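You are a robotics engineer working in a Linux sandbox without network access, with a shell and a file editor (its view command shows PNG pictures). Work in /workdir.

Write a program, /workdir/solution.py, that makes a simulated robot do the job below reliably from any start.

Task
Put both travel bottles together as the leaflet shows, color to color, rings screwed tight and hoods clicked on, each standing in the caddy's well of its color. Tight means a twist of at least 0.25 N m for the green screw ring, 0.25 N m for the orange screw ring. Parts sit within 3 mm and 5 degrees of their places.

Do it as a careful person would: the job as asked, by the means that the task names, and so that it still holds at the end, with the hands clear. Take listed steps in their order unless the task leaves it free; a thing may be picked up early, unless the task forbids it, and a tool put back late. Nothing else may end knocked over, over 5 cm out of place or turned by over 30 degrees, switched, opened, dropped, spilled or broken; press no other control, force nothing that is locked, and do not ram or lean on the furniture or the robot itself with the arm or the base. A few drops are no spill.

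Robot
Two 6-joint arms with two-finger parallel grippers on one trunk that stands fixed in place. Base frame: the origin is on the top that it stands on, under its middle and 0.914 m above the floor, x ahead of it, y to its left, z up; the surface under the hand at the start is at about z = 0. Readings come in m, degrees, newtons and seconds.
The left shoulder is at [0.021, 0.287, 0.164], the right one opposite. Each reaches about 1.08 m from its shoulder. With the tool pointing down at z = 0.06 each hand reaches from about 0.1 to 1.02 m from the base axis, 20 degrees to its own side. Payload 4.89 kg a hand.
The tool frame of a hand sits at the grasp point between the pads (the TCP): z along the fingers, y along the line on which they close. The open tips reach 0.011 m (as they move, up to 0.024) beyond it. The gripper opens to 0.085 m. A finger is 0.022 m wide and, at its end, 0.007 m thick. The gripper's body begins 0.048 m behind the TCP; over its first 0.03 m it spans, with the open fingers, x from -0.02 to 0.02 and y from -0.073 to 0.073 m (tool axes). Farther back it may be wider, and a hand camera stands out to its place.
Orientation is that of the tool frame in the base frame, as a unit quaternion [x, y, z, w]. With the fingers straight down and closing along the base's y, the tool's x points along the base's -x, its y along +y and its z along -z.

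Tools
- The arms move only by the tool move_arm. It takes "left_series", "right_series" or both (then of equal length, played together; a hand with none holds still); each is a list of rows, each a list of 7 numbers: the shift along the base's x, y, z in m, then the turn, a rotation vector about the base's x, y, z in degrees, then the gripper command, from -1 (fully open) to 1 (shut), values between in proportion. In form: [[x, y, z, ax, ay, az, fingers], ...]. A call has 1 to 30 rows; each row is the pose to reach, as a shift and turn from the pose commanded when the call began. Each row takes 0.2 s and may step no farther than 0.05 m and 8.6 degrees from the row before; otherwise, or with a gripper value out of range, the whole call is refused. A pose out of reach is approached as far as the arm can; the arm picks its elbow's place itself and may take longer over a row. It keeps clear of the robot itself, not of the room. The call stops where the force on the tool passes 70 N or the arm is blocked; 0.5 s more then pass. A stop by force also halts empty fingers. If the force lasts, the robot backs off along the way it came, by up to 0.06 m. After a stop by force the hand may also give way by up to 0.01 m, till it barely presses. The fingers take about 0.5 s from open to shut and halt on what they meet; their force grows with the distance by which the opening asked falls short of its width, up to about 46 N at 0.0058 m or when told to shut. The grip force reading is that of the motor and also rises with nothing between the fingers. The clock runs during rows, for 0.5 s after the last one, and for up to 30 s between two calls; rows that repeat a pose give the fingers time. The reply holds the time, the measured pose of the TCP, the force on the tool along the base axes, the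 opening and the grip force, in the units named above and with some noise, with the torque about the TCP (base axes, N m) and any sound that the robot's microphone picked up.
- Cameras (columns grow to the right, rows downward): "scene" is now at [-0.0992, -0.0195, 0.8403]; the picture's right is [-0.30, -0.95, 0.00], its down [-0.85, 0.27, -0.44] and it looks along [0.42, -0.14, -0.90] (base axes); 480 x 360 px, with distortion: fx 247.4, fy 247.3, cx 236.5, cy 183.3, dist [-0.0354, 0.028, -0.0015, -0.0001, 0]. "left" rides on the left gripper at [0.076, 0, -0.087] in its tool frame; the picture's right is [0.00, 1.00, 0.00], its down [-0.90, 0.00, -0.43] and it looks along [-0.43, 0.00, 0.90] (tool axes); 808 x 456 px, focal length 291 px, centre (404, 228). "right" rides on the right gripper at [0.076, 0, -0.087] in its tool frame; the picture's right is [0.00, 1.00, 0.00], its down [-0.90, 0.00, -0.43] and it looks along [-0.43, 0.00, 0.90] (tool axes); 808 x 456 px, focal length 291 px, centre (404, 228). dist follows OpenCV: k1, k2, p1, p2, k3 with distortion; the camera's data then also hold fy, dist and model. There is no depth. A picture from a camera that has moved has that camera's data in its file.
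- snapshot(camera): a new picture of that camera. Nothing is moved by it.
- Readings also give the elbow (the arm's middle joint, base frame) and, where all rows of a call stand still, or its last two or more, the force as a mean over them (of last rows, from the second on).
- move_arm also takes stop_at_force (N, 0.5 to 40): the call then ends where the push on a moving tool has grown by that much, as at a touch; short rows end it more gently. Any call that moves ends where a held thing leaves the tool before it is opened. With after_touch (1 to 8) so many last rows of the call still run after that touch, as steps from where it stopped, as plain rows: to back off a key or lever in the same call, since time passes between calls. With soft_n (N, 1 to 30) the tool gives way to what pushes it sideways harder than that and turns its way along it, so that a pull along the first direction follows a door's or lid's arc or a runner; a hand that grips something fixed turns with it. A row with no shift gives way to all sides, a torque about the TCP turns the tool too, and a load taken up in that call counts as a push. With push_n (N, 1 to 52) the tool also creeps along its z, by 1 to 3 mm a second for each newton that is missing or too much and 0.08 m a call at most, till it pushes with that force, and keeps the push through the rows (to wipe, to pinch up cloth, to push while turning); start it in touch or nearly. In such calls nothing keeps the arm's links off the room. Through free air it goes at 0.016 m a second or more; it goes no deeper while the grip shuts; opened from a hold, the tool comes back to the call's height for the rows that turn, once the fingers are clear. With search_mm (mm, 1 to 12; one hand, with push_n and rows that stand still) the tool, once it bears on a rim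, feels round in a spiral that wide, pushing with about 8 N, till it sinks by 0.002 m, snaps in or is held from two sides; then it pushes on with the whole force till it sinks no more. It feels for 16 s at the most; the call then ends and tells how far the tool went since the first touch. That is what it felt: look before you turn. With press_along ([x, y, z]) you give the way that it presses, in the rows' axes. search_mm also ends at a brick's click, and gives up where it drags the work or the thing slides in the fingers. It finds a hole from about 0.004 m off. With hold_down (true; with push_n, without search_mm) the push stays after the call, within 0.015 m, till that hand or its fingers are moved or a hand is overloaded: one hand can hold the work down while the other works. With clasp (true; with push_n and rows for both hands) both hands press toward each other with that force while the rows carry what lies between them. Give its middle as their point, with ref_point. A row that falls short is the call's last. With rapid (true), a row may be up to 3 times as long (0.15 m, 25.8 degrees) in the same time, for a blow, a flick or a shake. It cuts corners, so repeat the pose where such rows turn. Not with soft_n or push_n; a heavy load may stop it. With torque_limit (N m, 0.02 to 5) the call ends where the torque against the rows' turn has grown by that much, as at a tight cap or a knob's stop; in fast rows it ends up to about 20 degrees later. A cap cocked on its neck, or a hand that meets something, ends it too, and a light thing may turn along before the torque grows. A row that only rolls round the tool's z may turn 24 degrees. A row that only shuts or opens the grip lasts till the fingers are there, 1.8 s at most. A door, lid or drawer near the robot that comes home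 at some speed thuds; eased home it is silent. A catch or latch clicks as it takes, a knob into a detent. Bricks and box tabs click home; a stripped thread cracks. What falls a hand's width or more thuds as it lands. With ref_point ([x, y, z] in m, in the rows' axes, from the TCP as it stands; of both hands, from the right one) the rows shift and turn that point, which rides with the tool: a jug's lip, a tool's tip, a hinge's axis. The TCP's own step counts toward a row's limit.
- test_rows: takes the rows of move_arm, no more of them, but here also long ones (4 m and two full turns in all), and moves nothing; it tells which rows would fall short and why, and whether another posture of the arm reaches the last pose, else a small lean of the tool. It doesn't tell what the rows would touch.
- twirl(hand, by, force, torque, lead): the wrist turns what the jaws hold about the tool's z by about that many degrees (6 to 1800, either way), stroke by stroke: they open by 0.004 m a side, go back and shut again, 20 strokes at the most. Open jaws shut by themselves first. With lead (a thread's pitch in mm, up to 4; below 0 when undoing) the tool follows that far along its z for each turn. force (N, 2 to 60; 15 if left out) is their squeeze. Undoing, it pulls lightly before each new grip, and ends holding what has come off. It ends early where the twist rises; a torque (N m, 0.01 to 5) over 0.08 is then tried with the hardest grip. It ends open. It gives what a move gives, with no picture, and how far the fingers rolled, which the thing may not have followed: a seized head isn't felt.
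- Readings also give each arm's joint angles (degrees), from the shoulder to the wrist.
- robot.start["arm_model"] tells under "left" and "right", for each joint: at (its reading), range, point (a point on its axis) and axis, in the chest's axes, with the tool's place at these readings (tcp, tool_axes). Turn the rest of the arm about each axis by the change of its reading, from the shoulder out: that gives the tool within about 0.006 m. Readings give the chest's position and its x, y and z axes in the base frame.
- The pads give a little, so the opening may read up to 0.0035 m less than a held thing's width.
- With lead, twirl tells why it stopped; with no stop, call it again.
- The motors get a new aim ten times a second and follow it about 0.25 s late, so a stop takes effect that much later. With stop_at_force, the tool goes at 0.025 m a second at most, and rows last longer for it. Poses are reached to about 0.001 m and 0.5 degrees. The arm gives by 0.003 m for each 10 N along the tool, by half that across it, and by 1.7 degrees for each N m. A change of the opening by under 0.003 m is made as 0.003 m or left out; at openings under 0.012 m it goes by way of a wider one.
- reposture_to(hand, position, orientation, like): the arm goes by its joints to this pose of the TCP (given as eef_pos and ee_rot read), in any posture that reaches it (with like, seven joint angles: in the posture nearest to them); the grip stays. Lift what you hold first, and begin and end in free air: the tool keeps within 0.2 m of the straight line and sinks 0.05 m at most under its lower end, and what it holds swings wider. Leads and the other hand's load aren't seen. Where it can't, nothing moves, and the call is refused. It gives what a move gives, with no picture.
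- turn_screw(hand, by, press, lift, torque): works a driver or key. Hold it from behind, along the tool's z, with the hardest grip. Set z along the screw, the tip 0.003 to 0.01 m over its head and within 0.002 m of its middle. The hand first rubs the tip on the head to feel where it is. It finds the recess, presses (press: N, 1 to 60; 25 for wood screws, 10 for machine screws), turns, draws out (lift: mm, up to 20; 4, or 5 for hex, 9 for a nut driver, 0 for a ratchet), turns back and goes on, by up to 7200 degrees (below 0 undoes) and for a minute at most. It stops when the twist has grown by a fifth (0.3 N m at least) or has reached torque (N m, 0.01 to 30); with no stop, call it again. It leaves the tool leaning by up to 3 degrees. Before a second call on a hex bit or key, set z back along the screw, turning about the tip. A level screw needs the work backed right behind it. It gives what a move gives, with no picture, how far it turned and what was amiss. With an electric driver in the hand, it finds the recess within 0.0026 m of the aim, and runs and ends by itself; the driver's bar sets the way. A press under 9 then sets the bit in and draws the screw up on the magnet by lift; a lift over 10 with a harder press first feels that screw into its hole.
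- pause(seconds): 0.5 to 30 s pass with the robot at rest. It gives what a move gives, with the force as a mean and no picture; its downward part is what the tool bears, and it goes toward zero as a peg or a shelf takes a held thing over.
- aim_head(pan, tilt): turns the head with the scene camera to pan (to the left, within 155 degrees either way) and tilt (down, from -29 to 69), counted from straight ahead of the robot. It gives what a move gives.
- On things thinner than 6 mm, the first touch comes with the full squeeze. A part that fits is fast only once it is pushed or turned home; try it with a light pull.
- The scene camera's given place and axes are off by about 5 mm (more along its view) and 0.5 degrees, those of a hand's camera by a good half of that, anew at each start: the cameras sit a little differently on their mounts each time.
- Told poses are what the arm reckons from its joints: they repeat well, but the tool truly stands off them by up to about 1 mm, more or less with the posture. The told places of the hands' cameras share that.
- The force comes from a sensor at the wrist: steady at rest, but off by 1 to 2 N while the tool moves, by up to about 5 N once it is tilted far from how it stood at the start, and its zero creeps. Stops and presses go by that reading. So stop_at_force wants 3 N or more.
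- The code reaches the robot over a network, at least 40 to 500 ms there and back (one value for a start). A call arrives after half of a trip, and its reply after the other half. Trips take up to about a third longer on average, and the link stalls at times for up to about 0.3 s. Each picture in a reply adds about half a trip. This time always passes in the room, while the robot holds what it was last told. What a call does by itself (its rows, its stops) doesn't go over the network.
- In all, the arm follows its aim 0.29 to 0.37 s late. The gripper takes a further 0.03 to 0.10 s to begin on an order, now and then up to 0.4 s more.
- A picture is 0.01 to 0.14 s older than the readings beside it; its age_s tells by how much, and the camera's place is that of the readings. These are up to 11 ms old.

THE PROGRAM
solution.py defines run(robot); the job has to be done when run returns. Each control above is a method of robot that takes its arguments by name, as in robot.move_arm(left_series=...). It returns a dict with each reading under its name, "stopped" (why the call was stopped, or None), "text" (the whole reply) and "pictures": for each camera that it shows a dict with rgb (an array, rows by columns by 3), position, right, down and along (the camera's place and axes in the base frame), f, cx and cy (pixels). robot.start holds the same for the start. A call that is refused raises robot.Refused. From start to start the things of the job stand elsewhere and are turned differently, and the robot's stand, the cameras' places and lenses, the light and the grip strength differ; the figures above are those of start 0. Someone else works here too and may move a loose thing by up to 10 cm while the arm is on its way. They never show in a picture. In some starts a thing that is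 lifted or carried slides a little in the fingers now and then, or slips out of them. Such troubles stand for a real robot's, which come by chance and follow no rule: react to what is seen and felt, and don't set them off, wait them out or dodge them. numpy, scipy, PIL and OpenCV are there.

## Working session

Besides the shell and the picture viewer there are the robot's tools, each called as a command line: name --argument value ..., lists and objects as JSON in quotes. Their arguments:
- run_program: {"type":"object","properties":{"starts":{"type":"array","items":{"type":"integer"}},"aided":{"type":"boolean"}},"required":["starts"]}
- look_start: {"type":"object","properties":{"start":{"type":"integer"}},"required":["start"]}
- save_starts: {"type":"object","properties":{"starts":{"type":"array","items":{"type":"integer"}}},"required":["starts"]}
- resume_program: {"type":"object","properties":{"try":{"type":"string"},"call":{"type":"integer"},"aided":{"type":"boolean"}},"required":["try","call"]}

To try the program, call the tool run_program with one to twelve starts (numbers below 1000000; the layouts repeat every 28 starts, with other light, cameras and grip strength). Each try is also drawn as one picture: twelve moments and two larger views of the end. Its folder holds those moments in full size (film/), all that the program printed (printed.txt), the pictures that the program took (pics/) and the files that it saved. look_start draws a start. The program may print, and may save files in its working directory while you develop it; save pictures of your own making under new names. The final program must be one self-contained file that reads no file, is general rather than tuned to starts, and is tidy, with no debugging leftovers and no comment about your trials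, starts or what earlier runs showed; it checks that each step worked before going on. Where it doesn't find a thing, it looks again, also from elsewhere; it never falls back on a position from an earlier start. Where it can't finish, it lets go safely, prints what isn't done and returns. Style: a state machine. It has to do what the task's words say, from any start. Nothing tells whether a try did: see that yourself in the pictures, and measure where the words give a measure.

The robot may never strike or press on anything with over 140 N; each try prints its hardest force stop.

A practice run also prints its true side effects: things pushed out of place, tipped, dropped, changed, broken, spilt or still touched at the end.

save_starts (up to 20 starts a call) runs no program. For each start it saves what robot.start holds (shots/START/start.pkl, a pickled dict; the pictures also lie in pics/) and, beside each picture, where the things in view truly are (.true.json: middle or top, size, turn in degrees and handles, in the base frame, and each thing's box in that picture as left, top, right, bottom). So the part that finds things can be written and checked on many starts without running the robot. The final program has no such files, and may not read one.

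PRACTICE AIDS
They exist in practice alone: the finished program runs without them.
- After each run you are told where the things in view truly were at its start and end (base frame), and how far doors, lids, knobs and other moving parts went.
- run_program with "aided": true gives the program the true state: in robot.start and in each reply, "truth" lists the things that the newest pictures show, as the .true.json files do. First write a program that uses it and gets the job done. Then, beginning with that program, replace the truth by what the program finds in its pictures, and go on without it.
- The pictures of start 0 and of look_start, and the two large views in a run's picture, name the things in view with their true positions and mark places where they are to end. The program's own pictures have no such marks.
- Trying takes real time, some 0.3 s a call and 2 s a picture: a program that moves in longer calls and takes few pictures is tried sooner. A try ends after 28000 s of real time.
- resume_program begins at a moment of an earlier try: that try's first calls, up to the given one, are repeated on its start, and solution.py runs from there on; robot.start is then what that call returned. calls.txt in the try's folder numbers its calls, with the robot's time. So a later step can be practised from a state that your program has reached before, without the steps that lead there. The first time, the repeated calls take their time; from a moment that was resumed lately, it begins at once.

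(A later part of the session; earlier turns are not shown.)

```bash
cd /workdir && cat dev/src/00_head.py dev/src/10_arm.py dev/src/15_parts.py
```

```text
"""Assembles two travel bottles in their caddy: bottles, vents, teats, screw rings, hoods.

The hand cameras survey the counter, calibrate themselves on its texture and map what
stands on it. A state machine then takes each part through look, grasp, carry, seat and
check, and goes back to an earlier state whenever a check fails.
"""
import itertools
from dataclasses import dataclass, field

import cv2
import numpy as np
from scipy import ndimage
from scipy.optimize import least_squares
from scipy.spatial.transform import Rotation

UP = np.array([0.0, 0.0, 1.0])
HANDS = ("left", "right")
OTHER = {"left": "right", "right": "left"}


class Trouble(Exception):
    """A step did not go as planned."""


# ---------------------------------------------------------------- poses (4 x 4 matrices)

def unit(v):
    return v / np.maximum(np.linalg.norm(v, axis=-1, keepdims=True), 1e-12)


def make_pose(position=(0, 0, 0), turn=(0, 0, 0)):
    pose = np.eye(4)
    pose[:3, :3] = Rotation.from_rotvec(turn).as_matrix()
    pose[:3, 3] = position
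    return pose


def shifted(pose, shift):
    pose = pose.copy()
    pose[..., :3, 3] += shift
    return pose


def transform(pose, points):
    return points @ pose[:3, :3].T + pose[:3, 3]


def spun(degrees):
    return make_pose(turn=np.radians(degrees) * UP)


def tool_pose(position, yaw, lean=0.0):
    """Fingers down, leaning toward the heading `yaw`; the camera is on the other side."""
    return shifted(spun(yaw) @ make_pose(turn=(0, np.radians(180 - lean), 0)), position)


def between(a, b, step=0.005):
    """Poses along the straight way from a to b."""
    shift = b[:3, 3] - a[:3, 3]
    turn = Rotation.from_matrix(b[:3, :3] @ a[:3, :3].T).as_rotvec()
    count = int(max(np.linalg.norm(shift) / step, np.linalg.norm(turn) / 0.03)) + 2
    shares = np.linspace(0, 1, count)[:, None]
    poses = shifted(np.tile(a, (count, 1, 1)), shares * shift)
    poses[:, :3, :3] = Rotation.from_rotvec(shares * turn).as_matrix() @ a[:3, :3]
    return poses


def degrees_between(a, b):
    return np.degrees(np.arccos(np.clip(a @ b, -1, 1)))


CELL = 0.006
GRID_ORIGIN = np.array([-0.15, -0.84, 0.0])
GRID_SIZE = (176, 281, 56)
CEILING = 0.28


# ---------------------------------------------------------------- the robot's shape

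MIRROR = {"right": np.array([1.0, 1.0, 1.0]), "left": np.array([1.0, -1.0, 1.0])}
SHOULDER = np.array([0.06, -0.42, 0.164])
UPPER_ARM, FOREARM, SIDE_STEP, WRIST, TOOL = 0.425, 0.392, 0.134, 0.1, 0.242
JOINT_MIN = np.array([-165.0, -90, 12, -60, 14, -171])
JOINT_MAX = np.array([165.0, 105, 161, 268, 166, 171])
OPEN = 0.085
CAMERA_MOUNT = make_pose((0.076, 0, -0.087), (0, -0.443, 0)) @ spun(90)


def finger_reach(opening):
    """How far the finger tips stand beyond the TCP."""
    return 0.023 - 0.012 * (opening / OPEN) ** 3


def arm_frames(hand, joints):
    """Joint centres and axes, and the tool's pose, for rows of six joint angles."""
    q = np.radians(np.atleast_2d(joints)).T[..., None]
    out = np.cos(q[0]) * [1, 0, 0] + np.sin(q[0]) * [0, 1, 0]
    side = np.cross(UP, out)
    bend, pitch = q[1] + q[2], q[1] + q[2] - q[3]
    elbow = SHOULDER + UPPER_ARM * (np.sin(q[1]) * out + np.cos(q[1]) * UP)
    wrist = elbow + FOREARM * (np.sin(bend) * out + np.cos(bend) * UP)
    ahead = np.cos(pitch) * out - np.sin(pitch) * UP
    z = np.cos(q[4]) * side - np.sin(q[4]) * (np.cos(pitch) * UP + np.sin(pitch) * out)
    x = -np.cos(q[5]) * ahead - np.sin(q[5]) * np.cross(z, ahead)
    tcp = wrist + SIDE_STEP * side + WRIST * ahead + TOOL * z
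    elbow, wrist, side, ahead, x, z, tcp = (
        v * MIRROR[hand] for v in (elbow, wrist, side, ahead, x, z, tcp))
    tool = np.tile(np.eye(4), (len(tcp), 1, 1))
    tool[:, :3] = np.stack([x, np.cross(z, x), z, tcp], axis=2)
    return elbow, wrist, side, ahead, tool


def forward(hand, joints):
    return arm_frames(hand, joints)[-1]


def inverse(hand, poses):
    """Elbow-up joint angles for tool poses; rows of NaN where they are out of reach."""
    poses = np.reshape(poses, (-1, 4, 4))
    x, z, tcp = (poses[:, :3, k] * MIRROR[hand] for k in (0, 2, 3))
    centre = tcp - TOOL * z - SHOULDER
    with np.errstate(invalid="ignore", divide="ignore"):
        pan = (np.arctan2(centre[:, 1], centre[:, 0])
               - np.arcsin(SIDE_STEP / np.hypot(centre[:, 0], centre[:, 1])))
        out = np.stack([np.cos(pan), np.sin(pan), 0 * pan], axis=1)
        swing = np.arccos(np.sum(z * np.cross(UP, out), axis=1))
        pitch = np.arctan2(-np.sum(z * out, axis=1), -z[:, 2])
        ahead = np.cos(pitch)[:, None] * out - np.sin(pitch)[:, None] * UP
        wrist = centre - WRIST * ahead
        far, high = np.sum(wrist * out, axis=1), wrist[:, 2]
        bend = np.arccos((far ** 2 + high ** 2 - UPPER_ARM ** 2 - FOREARM ** 2)
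                         / (2 * UPPER_ARM * FOREARM))
    lift = np.arctan2(far, high) - np.arctan2(FOREARM * np.sin(bend),
                                              UPPER_ARM + FOREARM * np.cos(bend))
    roll = np.arctan2(-np.sum(x * np.cross(z, ahead), axis=1), -np.sum(x * ahead, axis=1))
    joints = np.degrees(np.stack([pan, lift, bend, lift + bend - pitch, swing, roll], axis=1))
    middle = (JOINT_MIN + JOINT_MAX) / 2
    joints = (joints - middle + 180) % 360 - 180 + middle
    joints[~np.all((joints > JOINT_MIN) & (joints < JOINT_MAX), axis=1)] = np.nan
    return joints


def hand_balls(opening):
    """Balls (x, y, z, radius) in the tool frame that fill the gripper and its camera."""
    pad, tip = opening / 2, finger_reach(opening)
    finger = [(x, pad + 0.004, tip - back, 0.005) for x in (-0.006, 0.006)
              for back in (0.005, 0.014, 0.023)]
    finger += [(0, pad + 0.005, tip - 0.036, 0.011), (0, pad + 0.015, tip - 0.052, 0.013),
               (0, 0.7 * pad + 0.028, -0.056, 0.016), (0, 0.35 * pad + 0.044, -0.08, 0.016)]
    balls = [(x, sign * y, z, r) for sign in (1, -1) for x, y, z, r in finger]
    balls += [(0, 0, -0.095, 0.038), (0, 0, -0.13, 0.04), (0, 0, -0.162, 0.04),
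              (0.05, 0, -0.105, 0.02), (0.08, 0, -0.1, 0.023)]
    return np.array(balls)


# Links from the foot to the flange: radius and number of balls.
LINKS = {"foot": (0.062, 4), "shoulder": (0.06, 5), "upper": (0.05, 10), "elbow": (0.055, 3),
         "fore": (0.039, 11), "wrist1": (0.04, 4), "wrist2": (0.04, 4), "wrist3": (0.04, 3)}
BALL_LINK = np.array([name for name, (_, count) in LINKS.items() for _ in range(count)]
                     + ["hand"] * len(hand_balls(OPEN)))


def arm_balls(hand, joints, opening):
    """Centres (postures x balls x 3) and radii of the balls that fill an arm."""
    elbow, wrist, side, ahead, tool = arm_frames(hand, joints)
    shoulder = SHOULDER * MIRROR[hand] + 0 * side
    cross, z = wrist + SIDE_STEP * side, tool[:, :3, 2]
    flange = cross + WRIST * ahead
    ends = [(shoulder - 0.15 * UP, shoulder + 0.02 * UP),
            (shoulder + 0.038 * side, shoulder + 0.158 * side),
            (shoulder + 0.138 * side, elbow + 0.138 * side),
            (elbow + 0.027 * side, elbow + 0.147 * side),
            (elbow + 0.007 * side, wrist + 0.007 * side),
            (wrist - 0.013 * side, wrist + 0.127 * side),
            (cross - 0.01 * ahead, cross + 0.11 * ahead),
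            (flange - 0.02 * z, flange + 0.06 * z)]
    gripper = hand_balls(opening)
    centres = [np.linspace(a, b, count, axis=1) for (a, b), (_, count) in zip(ends, LINKS.values())]
    centres.append(carried(tool, gripper[:, :3]))
    radii = [radius for radius, count in LINKS.values() for _ in range(count)]
    return np.concatenate(centres, axis=1), np.concatenate([radii, gripper[:, 3]])


def carried(poses, points):
    """Points of the tool frame in the base frame, for each of the tool's poses."""
    return points @ poses[:, :3, :3].transpose(0, 2, 1) + poses[:, None, :3, 3]


def ball_gaps(centres, radii, others, other_radii):
    """For each ball, the gap to the nearest of the others."""
    squares = ((centres ** 2).sum(-1)[..., None] + (others ** 2).sum(-1)[..., None, :]
               - 2 * centres @ np.swapaxes(others, -1, -2))
    return (np.sqrt(np.maximum(squares, 0)) - other_radii).min(-1) - radii


# The trunk between the arms: its foot, the plate on that, the mast and the head.
TRUNK = np.concatenate([np.linspace(a, b, count) for a, b, count in (
    ((0, 0, 0, 0.05), (0, 0, 0.05, 0.05), 4),
    ((-0.09, 0, 0.095, 0.03), (0.062, 0, 0.095, 0.03), 8),
    ((-0.01, 0, 0.1, 0.028), (-0.155, 0, 0.68, 0.028), 24),
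    ((-0.155, 0, 0.72, 0.05), (-0.13, 0, 0.86, 0.08), 3))])
SELF_MARGIN, TRUNK_MARGIN = 0.032, 0.012
SELF_PAIRS = [(np.isin(BALL_LINK, a), np.isin(BALL_LINK, b), margin) for a, b, margin in (
    (["hand"], ["foot", "shoulder", "upper"], SELF_MARGIN - 0.004),
    (["wrist1", "wrist2", "wrist3"], ["foot", "shoulder", "upper"], SELF_MARGIN + 0.005),
    (["hand"], ["fore"], SELF_MARGIN))]


def robot_gap(hand, centres, radii, other_arm):
    """Room to spare between an arm and the rest of the robot, for each posture."""
    moving = BALL_LINK != "foot"
    gaps = [ball_gaps(centres[:, a], radii[a], centres[:, b], radii[b]).min(1) - margin
            for a, b, margin in SELF_PAIRS]
    for others, other_radii, margin in ((TRUNK[:, :3], TRUNK[:, 3], TRUNK_MARGIN),
                                        (*other_arm, SELF_MARGIN + 0.004)):
        gaps.append(ball_gaps(centres[:, moving], radii[moving], others, other_radii).min(1) - margin)
    return np.min(gaps, axis=0)


# ---------------------------------------------------------------- moving

class Body:
    """The robot's controls in terms of poses, with its latest readings."""

    def __init__(self, robot):
        self.robot = robot
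        self.reading = robot.start
        self.aim = {hand: self.pose(hand) for hand in HANDS}
        self.asked = {hand: OPEN for hand in HANDS}

    def pose(self, hand):
        turn = Rotation.from_quat(self.reading[hand + "_ee_rot"]).as_rotvec()
        return make_pose(self.reading[hand + "_eef_pos"], turn)

    def joints(self, hand):
        return np.delete(self.reading[hand + "_joint angles"], 2).astype(float)

    def width(self, hand):
        return self.reading[hand + "_grip_width"]

    def force(self, hand):
        return np.array(self.reading[hand + "_ft_force"])

    def balls(self, hand):
        centres, radii = arm_balls(hand, self.joints(hand), min(self.width(hand), OPEN))
        return centres[0], radii

    def heard(self, *sounds):
        lines = [line for line in self.reading["text"].splitlines() if "heard" in line]
        return any(sound in line for line in lines for sound in sounds)

    def snapshot(self, hand):
        return self.robot.snapshot(camera=hand)["pictures"][hand]

    def send(self, hand, rows, **options):
        """Plays rows of shift and turn; tells whether they ran to their end."""
        fingers = float(np.clip(1 - 2 * self.asked[hand] / OPEN, -1, 1))
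        series = [[*map(float, row), fingers] for row in rows]
        try:
            self.reading = self.robot.move_arm(**{hand + "_series": series}, **options)
        except self.robot.Refused as refusal:
            raise Trouble(f"the {hand} arm refused a move: {refusal}") from refusal
        aim = shifted(self.aim[hand], rows[-1][:3])
        aim[:3, :3] = Rotation.from_rotvec(rows[-1][3:], degrees=True).as_matrix() @ aim[:3, :3]
        now = self.pose(hand)
        error = now[:3, 3] - aim[:3, 3]
        twist = Rotation.from_matrix(now[:3, :3] @ aim[:3, :3].T).magnitude()
        if "out of reach" in self.reading["text"]:
            self.aim[hand] = now
            raise Trouble(f"the {hand} arm fell short of a pose")
        arrived = not self.reading["stopped"]
        if arrived and np.linalg.norm(error) < 0.0025 and twist < 0.02:
            self.aim[hand] = shifted(aim, 0.25 * error)
        else:
            self.aim[hand] = now
        return arrived

    def follow(self, hand, poses, step=0.045, **options):
        """Leads the tool through closely spaced poses; tells whether it came to their end."""
        poses = np.concatenate([self.aim[hand][None], poses])
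        while len(poses) > 1:
            start = self.aim[hand]
            turns = Rotation.from_matrix(poses[:, :3, :3] @ start[:3, :3].T).as_rotvec(degrees=True)
            rows = np.hstack([poses[:, :3, 3] - start[:3, 3], turns])
            steps = np.diff(rows[1:], axis=0, prepend=np.zeros((1, 6)))
            effort = np.maximum(np.linalg.norm(steps[:, :3], axis=1) / step,
                                np.linalg.norm(steps[:, 3:], axis=1) / 8.0).cumsum()
            fits = (effort < 29) & (np.linalg.norm(turns[1:], axis=1) < 165)
            end = len(fits) if fits.all() else int(np.argmin(fits))
            marks = np.linspace(0, effort[end - 1], int(effort[end - 1]) + 2)[1:]
            way = np.vstack([np.zeros(6), rows[1:end + 1]])
            series = np.stack([np.interp(marks, [0, *effort[:end]], column) for column in way.T], axis=1)
            if not self.send(hand, series, **options):
                return False
            poses = poses[end:]
        return True

    def slide(self, hand, goal, **options):
        """Moves the tool straight to a pose."""
        return self.follow(hand, between(self.aim[hand], goal)[1:], **options)

    def grip(self, hand, opening):
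        self.asked[hand] = opening
        self.send(hand, np.zeros((2, 6)))
        return self.width(hand)


# ---------------------------------------------------------------- the parts

@dataclass(eq=False)
class Shape:
    """A solid of revolution. Profiles list (radius, height) in mm from its foot up."""
    name: str
    pieces: list            # profiles of the convex pieces that show the part's colour
    bore: list = None       # the two ends of the passage through it
    radius: float = 0.0
    height: float = 0.0
    rests: tuple = (0,)     # tilts of the axis at which it can lie on the counter
    balls: list = None      # radius and height of balls that fill it
    clear: list = None      # profile of a transparent body


WELL = Shape("well", [[(40, 6), (40, 38)]], bore=[(29.5, 6), (29.5, 38)], radius=0.045, height=0.038)
BOTTLE = Shape("bottle", [[(27.8, 44), (27.8, 75)]], radius=0.0275, height=0.105, rests=(0, 90),
               balls=[(32, 17), (30, 50), (30, 83)], clear=[(27.5, 0), (27.5, 86), (20.7, 105)])
VENT = Shape("vent", [[(4, 0), (4, 52)], [(14, 51), (20.5, 60), (20.5, 62)], [(6, 62), (6, 73)]],
             radius=0.0205, height=0.073, rests=(0, 79, 143), balls=[(7, 5), (7, 18), (7, 32), (21, 60)])
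TEAT = Shape("teat", [[(20.5, 0), (20.5, 2.5)], [(15.5, 2.5), (15, 14), (12, 21), (6, 26)],
                      [(5.5, 26), (5, 36), (3, 40)]],
             radius=0.0205, height=0.040, rests=(0, 113), balls=[(21, 6), (12, 28)])
RING = Shape("ring", [[(28.5, 0), (28.5, 5)], [(25, 5), (25, 19)]], bore=[(22, 0), (17, 19)],
             radius=0.0285, height=0.019, rests=(0, 180, 104), balls=[(30, 9)])
HOOD = Shape("hood", [[(29, 0), (28, 28), (24, 44), (14, 56)]],
             radius=0.0295, height=0.056, rests=(0, 90, 180), balls=[(32, 13), (29, 30)])


def circles(profile):
    """Points round each circle of a profile, in m."""
    angles = np.linspace(0, 2 * np.pi, 48, endpoint=False)
    radius, height = np.array(profile, float).T[..., None] / 1000
    return np.stack([radius * np.cos(angles), radius * np.sin(angles), height + 0 * angles], axis=-1)


@dataclass(eq=False)
class Thing:
    shape: Shape
    colour: str
    pose: np.ndarray = None     # of its foot, with z along its axis; None until it is seen

    def __str__(self):
        return f"{self.colour} {self.shape.name}"

    @property
    def centre(self):
        return transform(self.pose, UP * self.shape.height / 2)

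    @property
    def tilt(self):
        return degrees_between(self.pose[:3, 2], UP)

    def distance(self, points):
        """Distance of points from the cylinder that encloses the thing."""
        offset = points - self.centre
        along = offset @ self.pose[:3, 2]
        across = np.sqrt(np.maximum((offset ** 2).sum(-1) - along ** 2, 0)) - self.shape.radius
        along = np.abs(along) - self.shape.height / 2
        return np.hypot(np.maximum(along, 0), np.maximum(across, 0)) + np.minimum(np.maximum(along, across), 0)


def resting(shape, place, tilt=0, heading=0):
    """The pose of a part that lies on the counter with its centre over a place."""
    pose = spun(heading) @ make_pose(turn=(0, np.radians(tilt), 0))
    lowest = transform(pose, circles(shape.clear or sum(shape.pieces, [])))[..., 2].min()
    middle = transform(pose, UP * shape.height / 2)
    return shifted(pose, [place[0] - middle[0], place[1] - middle[1], -lowest if tilt else 0])
```

```bash
cd /workdir && cat dev/src/20_picture.py dev/src/25_map.py dev/src/30_find.py
```

```text
# ---------------------------------------------------------------- pictures

COUNTER_COLOUR = np.array([140.0, 116.0, 90.0])


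@dataclass
class Camera:
    """What the survey has taught about a hand camera."""
    mount: np.ndarray = field(default_factory=make_pose)
    gain: np.ndarray = field(default_factory=lambda: np.ones(3))


def draw(canvas, polygon, value):
    cv2.fillConvexPoly(canvas, np.round(np.clip(polygon, -4000, 4000) * 16).astype(np.int32), value, shift=4)


def hull(pixels):
    """Indices of the corners of the convex hull, clockwise in the picture."""
    return cv2.convexHull(pixels.astype(np.float32), returnPoints=False).ravel()


class Picture:
    """A hand camera's picture, with the robot's own outline in it."""

    def __init__(self, hand, shot, body, camera):
        self.hand, self.camera = hand, camera
        self.rgb = np.asarray(shot["rgb"])
        self.size = self.rgb.shape[1::-1]
        self.lens = np.array([[shot["f"], 0, shot["cx"] - 0.5],
                              [0, shot["f"], shot["cy"] - 0.5], [0, 0, 1]])
        self.told = make_pose(shot["position"])
        axes = np.column_stack([shot["right"], shot["down"], shot["along"]])
        self.told[:3, :3] = Rotation.from_matrix(axes).as_matrix()
        self.tool = body.pose(hand)
        self.opening = body.width(hand)
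        self.robot = np.vstack([TRUNK, np.column_stack(body.balls(OTHER[hand])),
                                np.column_stack(body.balls(hand))[:np.argmax(BALL_LINK == "wrist1")]])

    @property
    def pose(self):
        return self.told @ self.camera.mount

    def develop(self):
        """Balances the colours, and works out where the parts' colours and the robot show."""
        gain = self.camera.gain
        self.colours = np.minimum(self.rgb * gain, 255 * gain.min()).astype(np.float32)
        smooth = cv2.GaussianBlur(self.colours, (0, 0), 0.7)
        light = smooth.max(2)
        red, green, blue = (smooth / (np.minimum(light, 125)[..., None] + 10)).transpose(2, 0, 1)
        tint = np.maximum(np.abs(red - blue), 1.3 * np.abs(2 * green - red - blue))
        tones = {"green": (np.minimum(green - red, green - blue) - 0.08) / 0.22,
                 "orange": np.minimum((red - green - 0.25) / 0.15, (red - blue - 0.5) / 0.27),
                 "blue": np.minimum((blue - red - 0.15) / 0.25, (blue - green) / 0.1),
                 "grey": np.minimum((0.31 - tint) / 0.16, (light - 38) / 16)}
        self.tones = {name: np.clip(255 * tone, 0, 255).astype(np.uint8) for name, tone in tones.items()}
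        self.robot_depth = np.full(self.rgb.shape[:2], 9.0, np.float32)
        pixels, depths = self.project(self.robot[:, :3])
        rim = circles([(1000, 0)])[0, ::3]
        for k in np.argsort(-depths):
            if depths[k] > 1.5 * self.robot[k, 3]:
                facing = Rotation.align_vectors([self.robot[k, :3] - self.pose[:3, 3]], [UP])[0]
                edge = self.robot[k, :3] + facing.apply(rim) * (self.robot[k, 3] + 0.004)
                draw(self.robot_depth, self.project(edge)[0], depths[k])
        pad, tip = self.opening / 2, finger_reach(self.opening)
        blocks = [(0.012, [(y, z) for y in (pad - 0.0015, pad + 0.009) for z in (tip - 0.001, tip - 0.04)]),
                  (0.016, [(pad - 0.002, tip - 0.036), (pad + 0.02, tip - 0.034), (0.7 * pad + 0.048, -0.05),
                           (0.01, -0.062), (0.07, -0.07)]),
                  (0.018, [(0.0, -0.054), (0.03, -0.052), (0.0, -0.07), (0.03, -0.07)])]
        for (half, corners), side in itertools.product(blocks, (1, -1)):
            points = np.array([(x, side * y, z) for y, z in corners for x in (-half, half)])
            pixels = self.project(transform(self.tool, points))[0]
            draw(self.robot_depth, pixels[hull(pixels)], 0.0)
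        return self

    def project(self, points):
        """Pixels and depths of points."""
        pose = self.pose
        seen = (points - pose[:3, 3]) @ pose[:3, :3] @ self.lens.T
        return seen[..., :2] / np.maximum(seen[..., 2:], 1e-4), seen[..., 2]

    def cast(self, pixels, height=0.0):
        """Where the rays through pixels meet a level plane."""
        pose = self.pose
        rays = ((pixels - self.lens[:2, 2]) / self.lens[0, 0]) @ pose[:3, :2].T + pose[:3, 2]
        return pose[:3, 3] + rays * (height - pose[2, 3]) / np.minimum(rays[..., 2:], -1e-3)

    def sample(self, image, pixels):
        """The image's values at pixels; zero outside it."""
        flat = np.clip(pixels, -9, 9999).astype(np.float32).reshape(-1, pixels.shape[-2], 2)
        values = cv2.remap(image, flat, None, cv2.INTER_LINEAR)
        return values.reshape(pixels.shape[:-1] + image.shape[2:])

    def plane(self, height, cell):
        """The homography from the cells of a level grid to pixels."""
        to_camera = np.linalg.inv(self.pose)[:3]
        grid = np.array([[0, cell, GRID_ORIGIN[0]], [cell, 0, GRID_ORIGIN[1]], [0, 0, height], [0, 0, 1]])
        return self.lens @ to_camera @ grid

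    def depths(self, height, cell):
        """How far in front of the camera the cells of a level grid lie."""
        rows, columns = (np.arange(round(n * CELL / cell), dtype=np.float32) for n in GRID_SIZE[:2])
        per_column, per_row, first = self.plane(height, cell)[2].astype(np.float32)
        return np.add.outer(per_row * rows, per_column * columns) + first

    def flatten(self, image, height, cell):
        """The image as it falls on a level grid; rows run along x, columns along y."""
        depths = self.depths(height, cell)
        flat = cv2.warpPerspective(image, self.plane(height, cell), depths.shape[::-1],
                                   flags=cv2.INTER_LINEAR | cv2.WARP_INVERSE_MAP)
        flat[depths < 0.02] = 0
        return flat


# ---------------------------------------------------------------- calibration and the map

GRAIN = 0.002


def grain(picture):
    """The counter's fine texture as seen from above, evened out in contrast."""
    grey = cv2.cvtColor(picture.rgb, cv2.COLOR_RGB2GRAY).astype(np.float32)
    flat = np.log(picture.flatten(grey, 0.0, GRAIN) + 20)
    detail = cv2.GaussianBlur(flat, (0, 0), 0.8) - cv2.GaussianBlur(flat, (0, 0), 2.5)
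    detail /= np.sqrt(cv2.GaussianBlur(detail ** 2, (0, 0), 3) + 0.008 ** 2)
    inside = np.zeros(grey.shape, np.float32)
    inside[4:-4, 4:-4] = 1
    return np.tanh(detail) * picture.flatten(inside, 0.0, GRAIN)


def likeness(a, b, spread):
    """Local correlation of two textures."""
    def mean(image):
        return cv2.GaussianBlur(image, (0, 0), spread)
    return mean(a * b) / np.sqrt((mean(a * a) + 0.03) * (mean(b * b) + 0.03))


def apart(pictures):
    """Index pairs of pictures that were taken from different places."""
    return [(i, j) for i, j in itertools.combinations(range(len(pictures)), 2)
            if np.linalg.norm(pictures[i].told[:3, 3] - pictures[j].told[:3, 3]) > 0.08]


# Edges of an open finger's pad that the camera sees against the background (tool frame).
PAD_EDGES = np.array([((0.011, 0.0440, 0.0080), (0.011, 0.0475, 0.0080)),
                      ((0.007, 0.0414, 0.0080), (-0.006, 0.0414, 0.0080)),
                      ((-0.0097, 0.0422, 0.003), (-0.0097, 0.0422, -0.013))])


def pad_marks(pictures):
    """For each pad edge: its middle, and a pixel and the normal of the line that it is seen on."""
    grey = np.mean([picture.rgb for picture in pictures], axis=(0, 3)).astype(np.float32)
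    picture, steps, marks = pictures[-1], np.arange(-10, 10, 0.1), []
    for side in ([1, 1, 1], [1, -1, 1]):
        inner = picture.project(transform(picture.tool, np.array([0.002, 0.045, -0.005]) * side))[0]
        for ends in PAD_EDGES * side:
            points = transform(picture.tool, np.linspace(*ends, 7))
            pixels = picture.project(points)[0]
            normal = unit(pixels[-1] - pixels[0])[::-1] * [-1, 1]
            normal *= np.sign(normal @ (pixels[0] - inner))
            across = picture.sample(grey, pixels[:, None] + steps[:, None] * normal).mean(0)
            step = steps[ndimage.gaussian_filter1d(across, 8, order=1).argmax()]
            marks.append((picture, points[3], pixels[3] + step * normal, normal))
    return marks


def calibrate(pictures, cameras):
    """Corrects the cameras' mounts by the counter's texture and by the open fingers' pads."""
    marks = []
    for levels in (1, 0):
        textures = [(128 + 120 * grain(picture)).astype(np.uint8) for picture in pictures]
        spots = np.mgrid[10:textures[0].shape[1] - 10:22, 10:textures[0].shape[0] - 10:22]
        spots = spots.reshape(2, -1).T.astype(np.float32)
        lively = [cv2.blur(cv2.absdiff(t, 128), (21, 21))[tuple(spots.astype(int).T[::-1])] > 50
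                  for t in textures]
        matches = []
        for i, j in apart(pictures):
            here = spots[lively[i] & lively[j]]
            if len(here) < 10:
                continue
            there, found, error = cv2.calcOpticalFlowPyrLK(
                textures[i], textures[j], here, None, winSize=(21, 21), maxLevel=levels)
            good = (found[:, 0] > 0) & (error[:, 0] < 36) & (np.abs(there - here).max(1) < 8)
            if good.sum() >= 5:
                matches.append([(k, cv2.perspectiveTransform(
                    cells[good][None].astype(float), pictures[k].plane(0.0, GRAIN))[0])
                    for k, cells in ((i, here), (j, there))])
        if sum(len(match[0][1]) for match in matches) < 200:
            raise Trouble("the counter shows too little texture to calibrate the cameras")

        def misfit(values):
            for hand, v in zip(HANDS, values.reshape(2, 6)):
                cameras[hand].mount = make_pose(v[:3] / 1000, v[3:] / 500)
            counter = [(pictures[i].cast(a) - pictures[j].cast(b))[:, :2].ravel()
                       for (i, a), (j, b) in matches]
            pads = [(picture.project(point)[0] - pixel) @ normal for picture, point, pixel, normal in marks]
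            return np.concatenate([1000 * np.concatenate(counter), np.repeat(pads, 400), 0.1 * values])

        misfit(least_squares(misfit, np.zeros(12), loss="soft_l1").x)
        marks = [mark for hand in HANDS for mark in pad_marks([p for p in pictures if p.hand == hand])]


def bare_counter(pictures):
    """For each picture, the cells in which it sees the same texture as two others do."""
    textures = [grain(picture) for picture in pictures]
    votes = np.zeros((len(pictures), *textures[0].shape), np.uint8)
    for i, j in apart(pictures):
        alike = likeness(textures[i], textures[j], 3.0) > 0.62
        votes[[i, j]] += alike
    disc = cv2.getStructuringElement(cv2.MORPH_ELLIPSE, (7, 7))
    return [cv2.morphologyEx((vote >= 2).astype(np.uint8), cv2.MORPH_OPEN, disc) for vote in votes]


def balance(pictures, counter, cameras):
    """Sets each camera's gain by the colour in which it sees the counter."""
    for hand in HANDS:
        seen = [picture.flatten(picture.rgb, 0.0, GRAIN)[bare > 0]
                for picture, bare in zip(pictures, counter) if picture.hand == hand]
        cameras[hand].gain = COUNTER_COLOUR / np.median(np.vstack(seen), axis=0)


# ---------------------------------------------------------------- finding things

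PATCH = 96


class Silhouette:
    """How a thing at a given pose would show in a picture, drawn on a small square patch."""

    def __init__(self, picture, thing, pose, others):
        shape = thing.shape
        self.picture, self.tone = picture, picture.tones[thing.colour]
        self.usable = False
        middle, self.depth = picture.project(transform(pose, UP * shape.height / 2))
        if self.depth < 0.06 or np.any(middle < -30) or np.any(middle > np.add(picture.size, 30)):
            return
        self.solids = [self.polygon(pose, piece) for piece in shape.pieces]
        self.holes = [self.polygon(pose, [end]) for end in shape.bore or []]
        if shape.clear:
            level = 1000 * transform(np.linalg.inv(pose), picture.pose[:3, 3])[2]
            low, high = shape.pieces[0]
            self.holes = [self.polygon(pose, [end]) for end, faces in
                          ((low, level < low[1]), (high, level > high[1])) if faces]
        corners = np.vstack([pixels for _, pixels in self.solids])
        self.zoom = PATCH / (1.4 * np.ptp(corners, axis=0).max())
        self.corner = (corners.min(0) + corners.max(0) - PATCH / self.zoom) / 2
        self.mask = self.paint(self.solids).max(0)
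        if self.holes:
            self.mask &= ~self.paint(self.holes).min(0)
        self.visible = self.cut(picture.robot_depth) > self.depth
        for other in others:
            spot, depth = picture.project(other.centre)
            if 0.05 < depth < self.depth and np.linalg.norm(spot - middle) * depth < 0.12 * picture.lens[0, 0]:
                profiles = [other.shape.clear] if other.shape.clear else other.shape.pieces
                self.visible &= ~self.paint([self.polygon(other.pose, p) for p in profiles]).max(0)
        self.shown = (self.mask & self.visible).sum()
        self.usable = self.shown > max(0.3 * self.mask.sum(), 25 * self.zoom ** 2)

    def polygon(self, pose, profile):
        points = transform(pose, circles(profile)).reshape(-1, 3)
        pixels = self.picture.project(points)[0]
        corners = hull(pixels)
        return points[corners], pixels[corners]

    def paint(self, polygons):
        layers = np.zeros((len(polygons), PATCH, PATCH), np.uint8)
        for layer, (_, pixels) in zip(layers, polygons):
            draw(layer, (pixels - self.corner) * self.zoom, 1)
        return layers > 0

    def cut(self, image):
        scaling = np.column_stack([np.eye(2) / self.zoom, self.corner])
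        return cv2.warpAffine(image, scaling, (PATCH, PATCH), flags=cv2.INTER_LINEAR | cv2.WARP_INVERSE_MAP)

    def overlap(self):
        """How well the colour fills the silhouette and stays within it, from 0 to 1."""
        tone = np.clip(self.cut(self.tone) / 128 - 0.4, 0, 1) * self.visible
        inside = cv2.distanceTransform(self.mask.astype(np.uint8), cv2.DIST_L2, 3)
        outside = cv2.distanceTransform((~self.mask).astype(np.uint8), cv2.DIST_L2, 3)
        core = (inside > 0.5 * self.zoom + 0.5) & self.visible
        fringe = (outside > 0.7 * self.zoom + 0.5) & (outside < 12)
        return tone[core].sum() / (core.sum() + tone[fringe].sum() + 1)

    def edges(self, reach):
        """Points of the outline, their outward normals, and how far out the colour's edge is seen."""
        points, pixels, normals = [], [], []
        for sign, polygons in ((1, self.solids), (-1, self.holes)):
            for corners, spots in polygons:
                ring = np.hstack([corners, spots])
                ring = np.vstack([ring, ring[:1]])
                length = np.r_[0, np.linalg.norm(np.diff(ring[:, 3:], axis=0), axis=1).cumsum()]
                marks = np.arange(0, length[-1], 2.0)
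                here, after = (np.column_stack([np.interp(marks + ahead, length, column) for column in ring.T])
                               for ahead in (0, 0.05))
                points.append(here[:, :3])
                pixels.append(here[:, 3:])
                normals.append(sign * unit(after[:, 3:] - here[:, 3:])[:, ::-1] * [1, -1])
        points, pixels, normals = map(np.vstack, (points, pixels, normals))

        def at(layer, offset):
            spots = np.round((pixels - self.corner) * self.zoom + offset * normals).astype(int)
            return layer[tuple(np.clip(spots, 0, PATCH - 1).T[::-1])]

        margin = 2 * self.zoom + 1
        free = at(self.mask, -2) & ~at(self.mask, 2) & at(self.visible, margin) & at(self.visible, -margin)
        points, pixels, normals = points[free], pixels[free], normals[free]
        if not free.any():
            return points, normals, np.zeros(0)

        def across(image, offsets):
            return self.picture.sample(image, pixels[:, None] + offsets[..., None] * normals[:, None])

        span = max(reach * self.picture.lens[0, 0] / self.depth, 2.0)
        steps = np.arange(-span - 1.5, span + 1.6, 0.5)
        tone = across(self.tone, steps) / 255
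        drop = ndimage.uniform_filter1d(tone[:, :-6] - tone[:, 6:], 3, axis=1)
        best = (drop - 0.25 * np.abs(steps[3:-3]) / span).argmax(1)
        offsets = steps[3:-3][best]
        for _ in range(2):
            colours = across(self.picture.colours, offsets[:, None] + np.linspace(-2, 2, 9))
            contrast = colours[:, 0] - colours[:, -1]
            share = np.einsum("nkc,nc->nk", colours - colours[:, -1:], contrast) / ((contrast ** 2).sum(1) + 1)[:, None]
            offsets = offsets + np.clip((share.sum(1) - 4.5) / 2, -0.8, 0.8)
        found = drop[np.arange(len(best)), best] > 0.3
        return points[found], normals[found], offsets[found]


def silhouettes(thing, pose, pictures, others):
    views = (Silhouette(picture, thing, pose, others) for picture in pictures)
    return [view for view in views if view.usable]


def agreement(thing, pose, pictures, others):
    """How well the better half of the pictures agrees with the pose; None if none would show it."""
    scores = sorted((view.overlap() for view in silhouettes(thing, pose, pictures, others)), reverse=True)
    return np.mean(scores[:max(2, (len(scores) + 1) // 2)]) if scores else None


def motions(shifts=(), turns=()):
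    """Ways in which a pose may be off, each as long as its likely size."""
    return np.array([[*shift, 0, 0, 0] for shift in shifts] + [[0, 0, 0, *turn] for turn in turns])


SLIDING = motions(0.03 * np.eye(3)[:2])
ROLLING = motions(0.03 * np.eye(3)[:2], [UP])


def freedom_on_counter(pose):
    return SLIDING if abs(pose[2, 2]) > 0.99 else ROLLING


def fit(thing, pose, pictures, others, freedom, reaches=(0.008, 0.004, 0.002, 0.001), pivot=None):
    """Moves a pose, in the given ways, until the thing's outline meets its edges in the pictures."""
    pivot = transform(pose, UP * thing.shape.height / 2) if pivot is None else pivot
    start, amounts = pose, np.zeros(len(freedom))
    for reach in reaches:
        slopes, misses, slack = [], [], []
        for view in silhouettes(thing, pose, pictures, others):
            points, normals, offsets = view.edges(reach)
            speeds = freedom[:, None, :3] + np.cross(freedom[:, None, 3:], points - pivot)
            flow = view.picture.project(points + 1e-3 * speeds)[0] - view.picture.project(points)[0]
            slopes.append(1e3 * (flow * normals).sum(-1).T)
            misses.append(offsets)
            slack.append(np.full(len(offsets), 0.5 + 0.15 * reach * view.picture.lens[0, 0] / view.depth))
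        if sum(map(len, misses)) < 8:
            break
        slopes, misses, slack = map(np.concatenate, (slopes, misses, slack))
        step = np.zeros(len(freedom))
        for leniency in (4, 2, 1, 1, 1):
            weights = 0.5 / (1 + ((misses - slopes @ step) / (leniency * slack)) ** 2) / slack ** 2
            step = np.linalg.solve(slopes.T * weights @ slopes + np.eye(len(freedom)),
                                   slopes.T @ (weights * misses) - amounts)
        amounts += step
        change = amounts @ freedom
        pose = make_pose(pivot + change[:3], change[3:]) @ shifted(start, -pivot)
    return pose


def blobs(thing, pictures):
    """Per picture, the middles of patches of the thing's colour and about its size."""
    for picture in pictures:
        mask = ((picture.tones[thing.colour] > 140) & (picture.robot_depth > 0)).astype(np.uint8)
        if thing.colour == "grey":
            mask = cv2.morphologyEx(mask, cv2.MORPH_OPEN, np.ones((5, 5), np.uint8))
        _, _, stats, middles = cv2.connectedComponentsWithStats(mask)
        scale = picture.project(picture.cast(middles, 0.03))[1] / picture.lens[0, 0]
        share = stats[:, cv2.CC_STAT_AREA] * scale ** 2 / (np.pi * thing.shape.radius ** 2)
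        yield picture, middles[(share > 0.1) & (share < 4.5) & (stats[:, cv2.CC_STAT_AREA] > 30)]


WORK_AREA = np.array([[-0.12, -0.78], [0.72, 0.78]])


def search(thing, pictures, others):
    """The best pose on the counter for a thing, and how well the pictures agree with it."""
    shape = thing.shape
    found = []
    for tilt in shape.rests:
        upright = tilt in (0, 180)
        middle = transform(resting(shape, (0, 0), tilt), UP * np.mean(sum(shape.pieces, []), axis=0)[1] / 1000)
        places = [picture.cast(middles, middle[2]) for picture, middles in blobs(thing, pictures)]
        if shape.clear and upright:
            # Only the near side of the band shows.
            places = [spots + 0.02 * unit((spots - picture.pose[:3, 3]) * [1, 1, 0])
                      for spots, picture in zip(places, pictures)]
        places = np.vstack(places)
        places = places[np.all((places[:, :2] > WORK_AREA[0]) & (places[:, :2] < WORK_AREA[1]), axis=1)]
        for other in others:
            places = places[other.distance(places) > 0.004]
        guesses = []
        while len(places):
            close = np.linalg.norm(places[:, None] - places, axis=2) < 0.012
            group = close[close.sum(1).argmax()]
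            if group.sum() < min(2, len(pictures) / 4):
                break
            for heading in [0] if upright else range(0, 360, 30):
                pose = resting(shape, places[group].mean(0) - transform(spun(heading), middle), tilt, heading)
                guesses.append((agreement(thing, pose, pictures, others) or 0, pose))
            places = places[~group]
        for score, pose in sorted(guesses, key=lambda guess: -guess[0])[:4]:
            if score > 0.2:
                pose = fit(thing, pose, pictures, others, freedom_on_counter(pose))
                found.append(((agreement(thing, pose, pictures, others) or 0) - 0.02 * (tilt != 0), pose))
        if any(score > 0.9 for score, _ in found) and 180 not in shape.rests:
            break
    return max(found, key=lambda pair: pair[0], default=(0.0, None))


def carve(pictures, counter, things):
    """The cells up to CEILING that no picture looks through, to the counter or to a known thing."""
    layers = int(CEILING / CELL)
    free, hidden = np.zeros((2, *GRID_SIZE[:2], layers), np.uint8)
    for picture, bare in zip(pictures, counter):
        sight = 9.0 * cv2.warpPerspective(bare, picture.plane(0.0, GRAIN), picture.size).astype(np.float32)
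        sight[picture.cast(np.dstack(np.meshgrid(*map(np.arange, picture.size))))[..., 0] < GRID_ORIGIN[0]] = 0
        for thing in things:
            view = Silhouette(picture, thing, thing.pose, [other for other in things if other is not thing])
            if view.usable and view.overlap() > 0.65:
                wider = 1000 * thing.shape.radius + 7
                _, pixels = view.polygon(thing.pose, [(wider, -3), (wider, 1000 * thing.shape.height + 3)])
                patch = np.zeros_like(sight)
                draw(patch, pixels, view.depth + thing.shape.radius)
                sight = np.maximum(sight, patch)
        sight[picture.robot_depth == 0] = 0
        for layer in range(layers):
            depths = picture.depths(layer * CELL, CELL)
            free[..., layer] += picture.flatten(sight, layer * CELL, CELL) > np.abs(depths)
            hidden[..., layer] += picture.flatten(picture.robot_depth, layer * CELL, CELL) > 8
    solid = np.zeros(GRID_SIZE, bool)
    solid[..., :layers] = (free == 0) & (hidden >= 2)
    cells = np.argwhere(solid)
    points = GRID_ORIGIN + CELL * cells
    explained = points[:, 0] < 0.12
    for hand in HANDS:
        explained |= np.linalg.norm((points - SHOULDER * MIRROR[hand])[:, :2], axis=1) < 0.09
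    for thing in things:
        explained |= thing.distance(points) < 0.008
    solid[tuple(cells[explained].T)] = False
    solid = ndimage.binary_opening(solid, np.ones((2, 2, 2)))

    # Whatever is there stands on the counter and overhangs its foot only so far.
    seen = np.argwhere(np.max(counter, axis=0))[::7, ::-1] * GRAIN / CELL
    top = np.zeros(GRID_SIZE[:2], np.uint8)
    draw(top, seen[hull(seen)], 1)
    feet = solid[..., 1] & solid[..., 4] & ndimage.binary_erosion(top, iterations=5)
    overhang = 0.015 + 0.35 * CELL * np.arange(GRID_SIZE[2])
    solid &= ndimage.distance_transform_edt(~feet, CELL)[..., None] < overhang
    lumps = ndimage.label(solid)[0]
    return solid & np.isin(lumps, lumps[..., :5])
```

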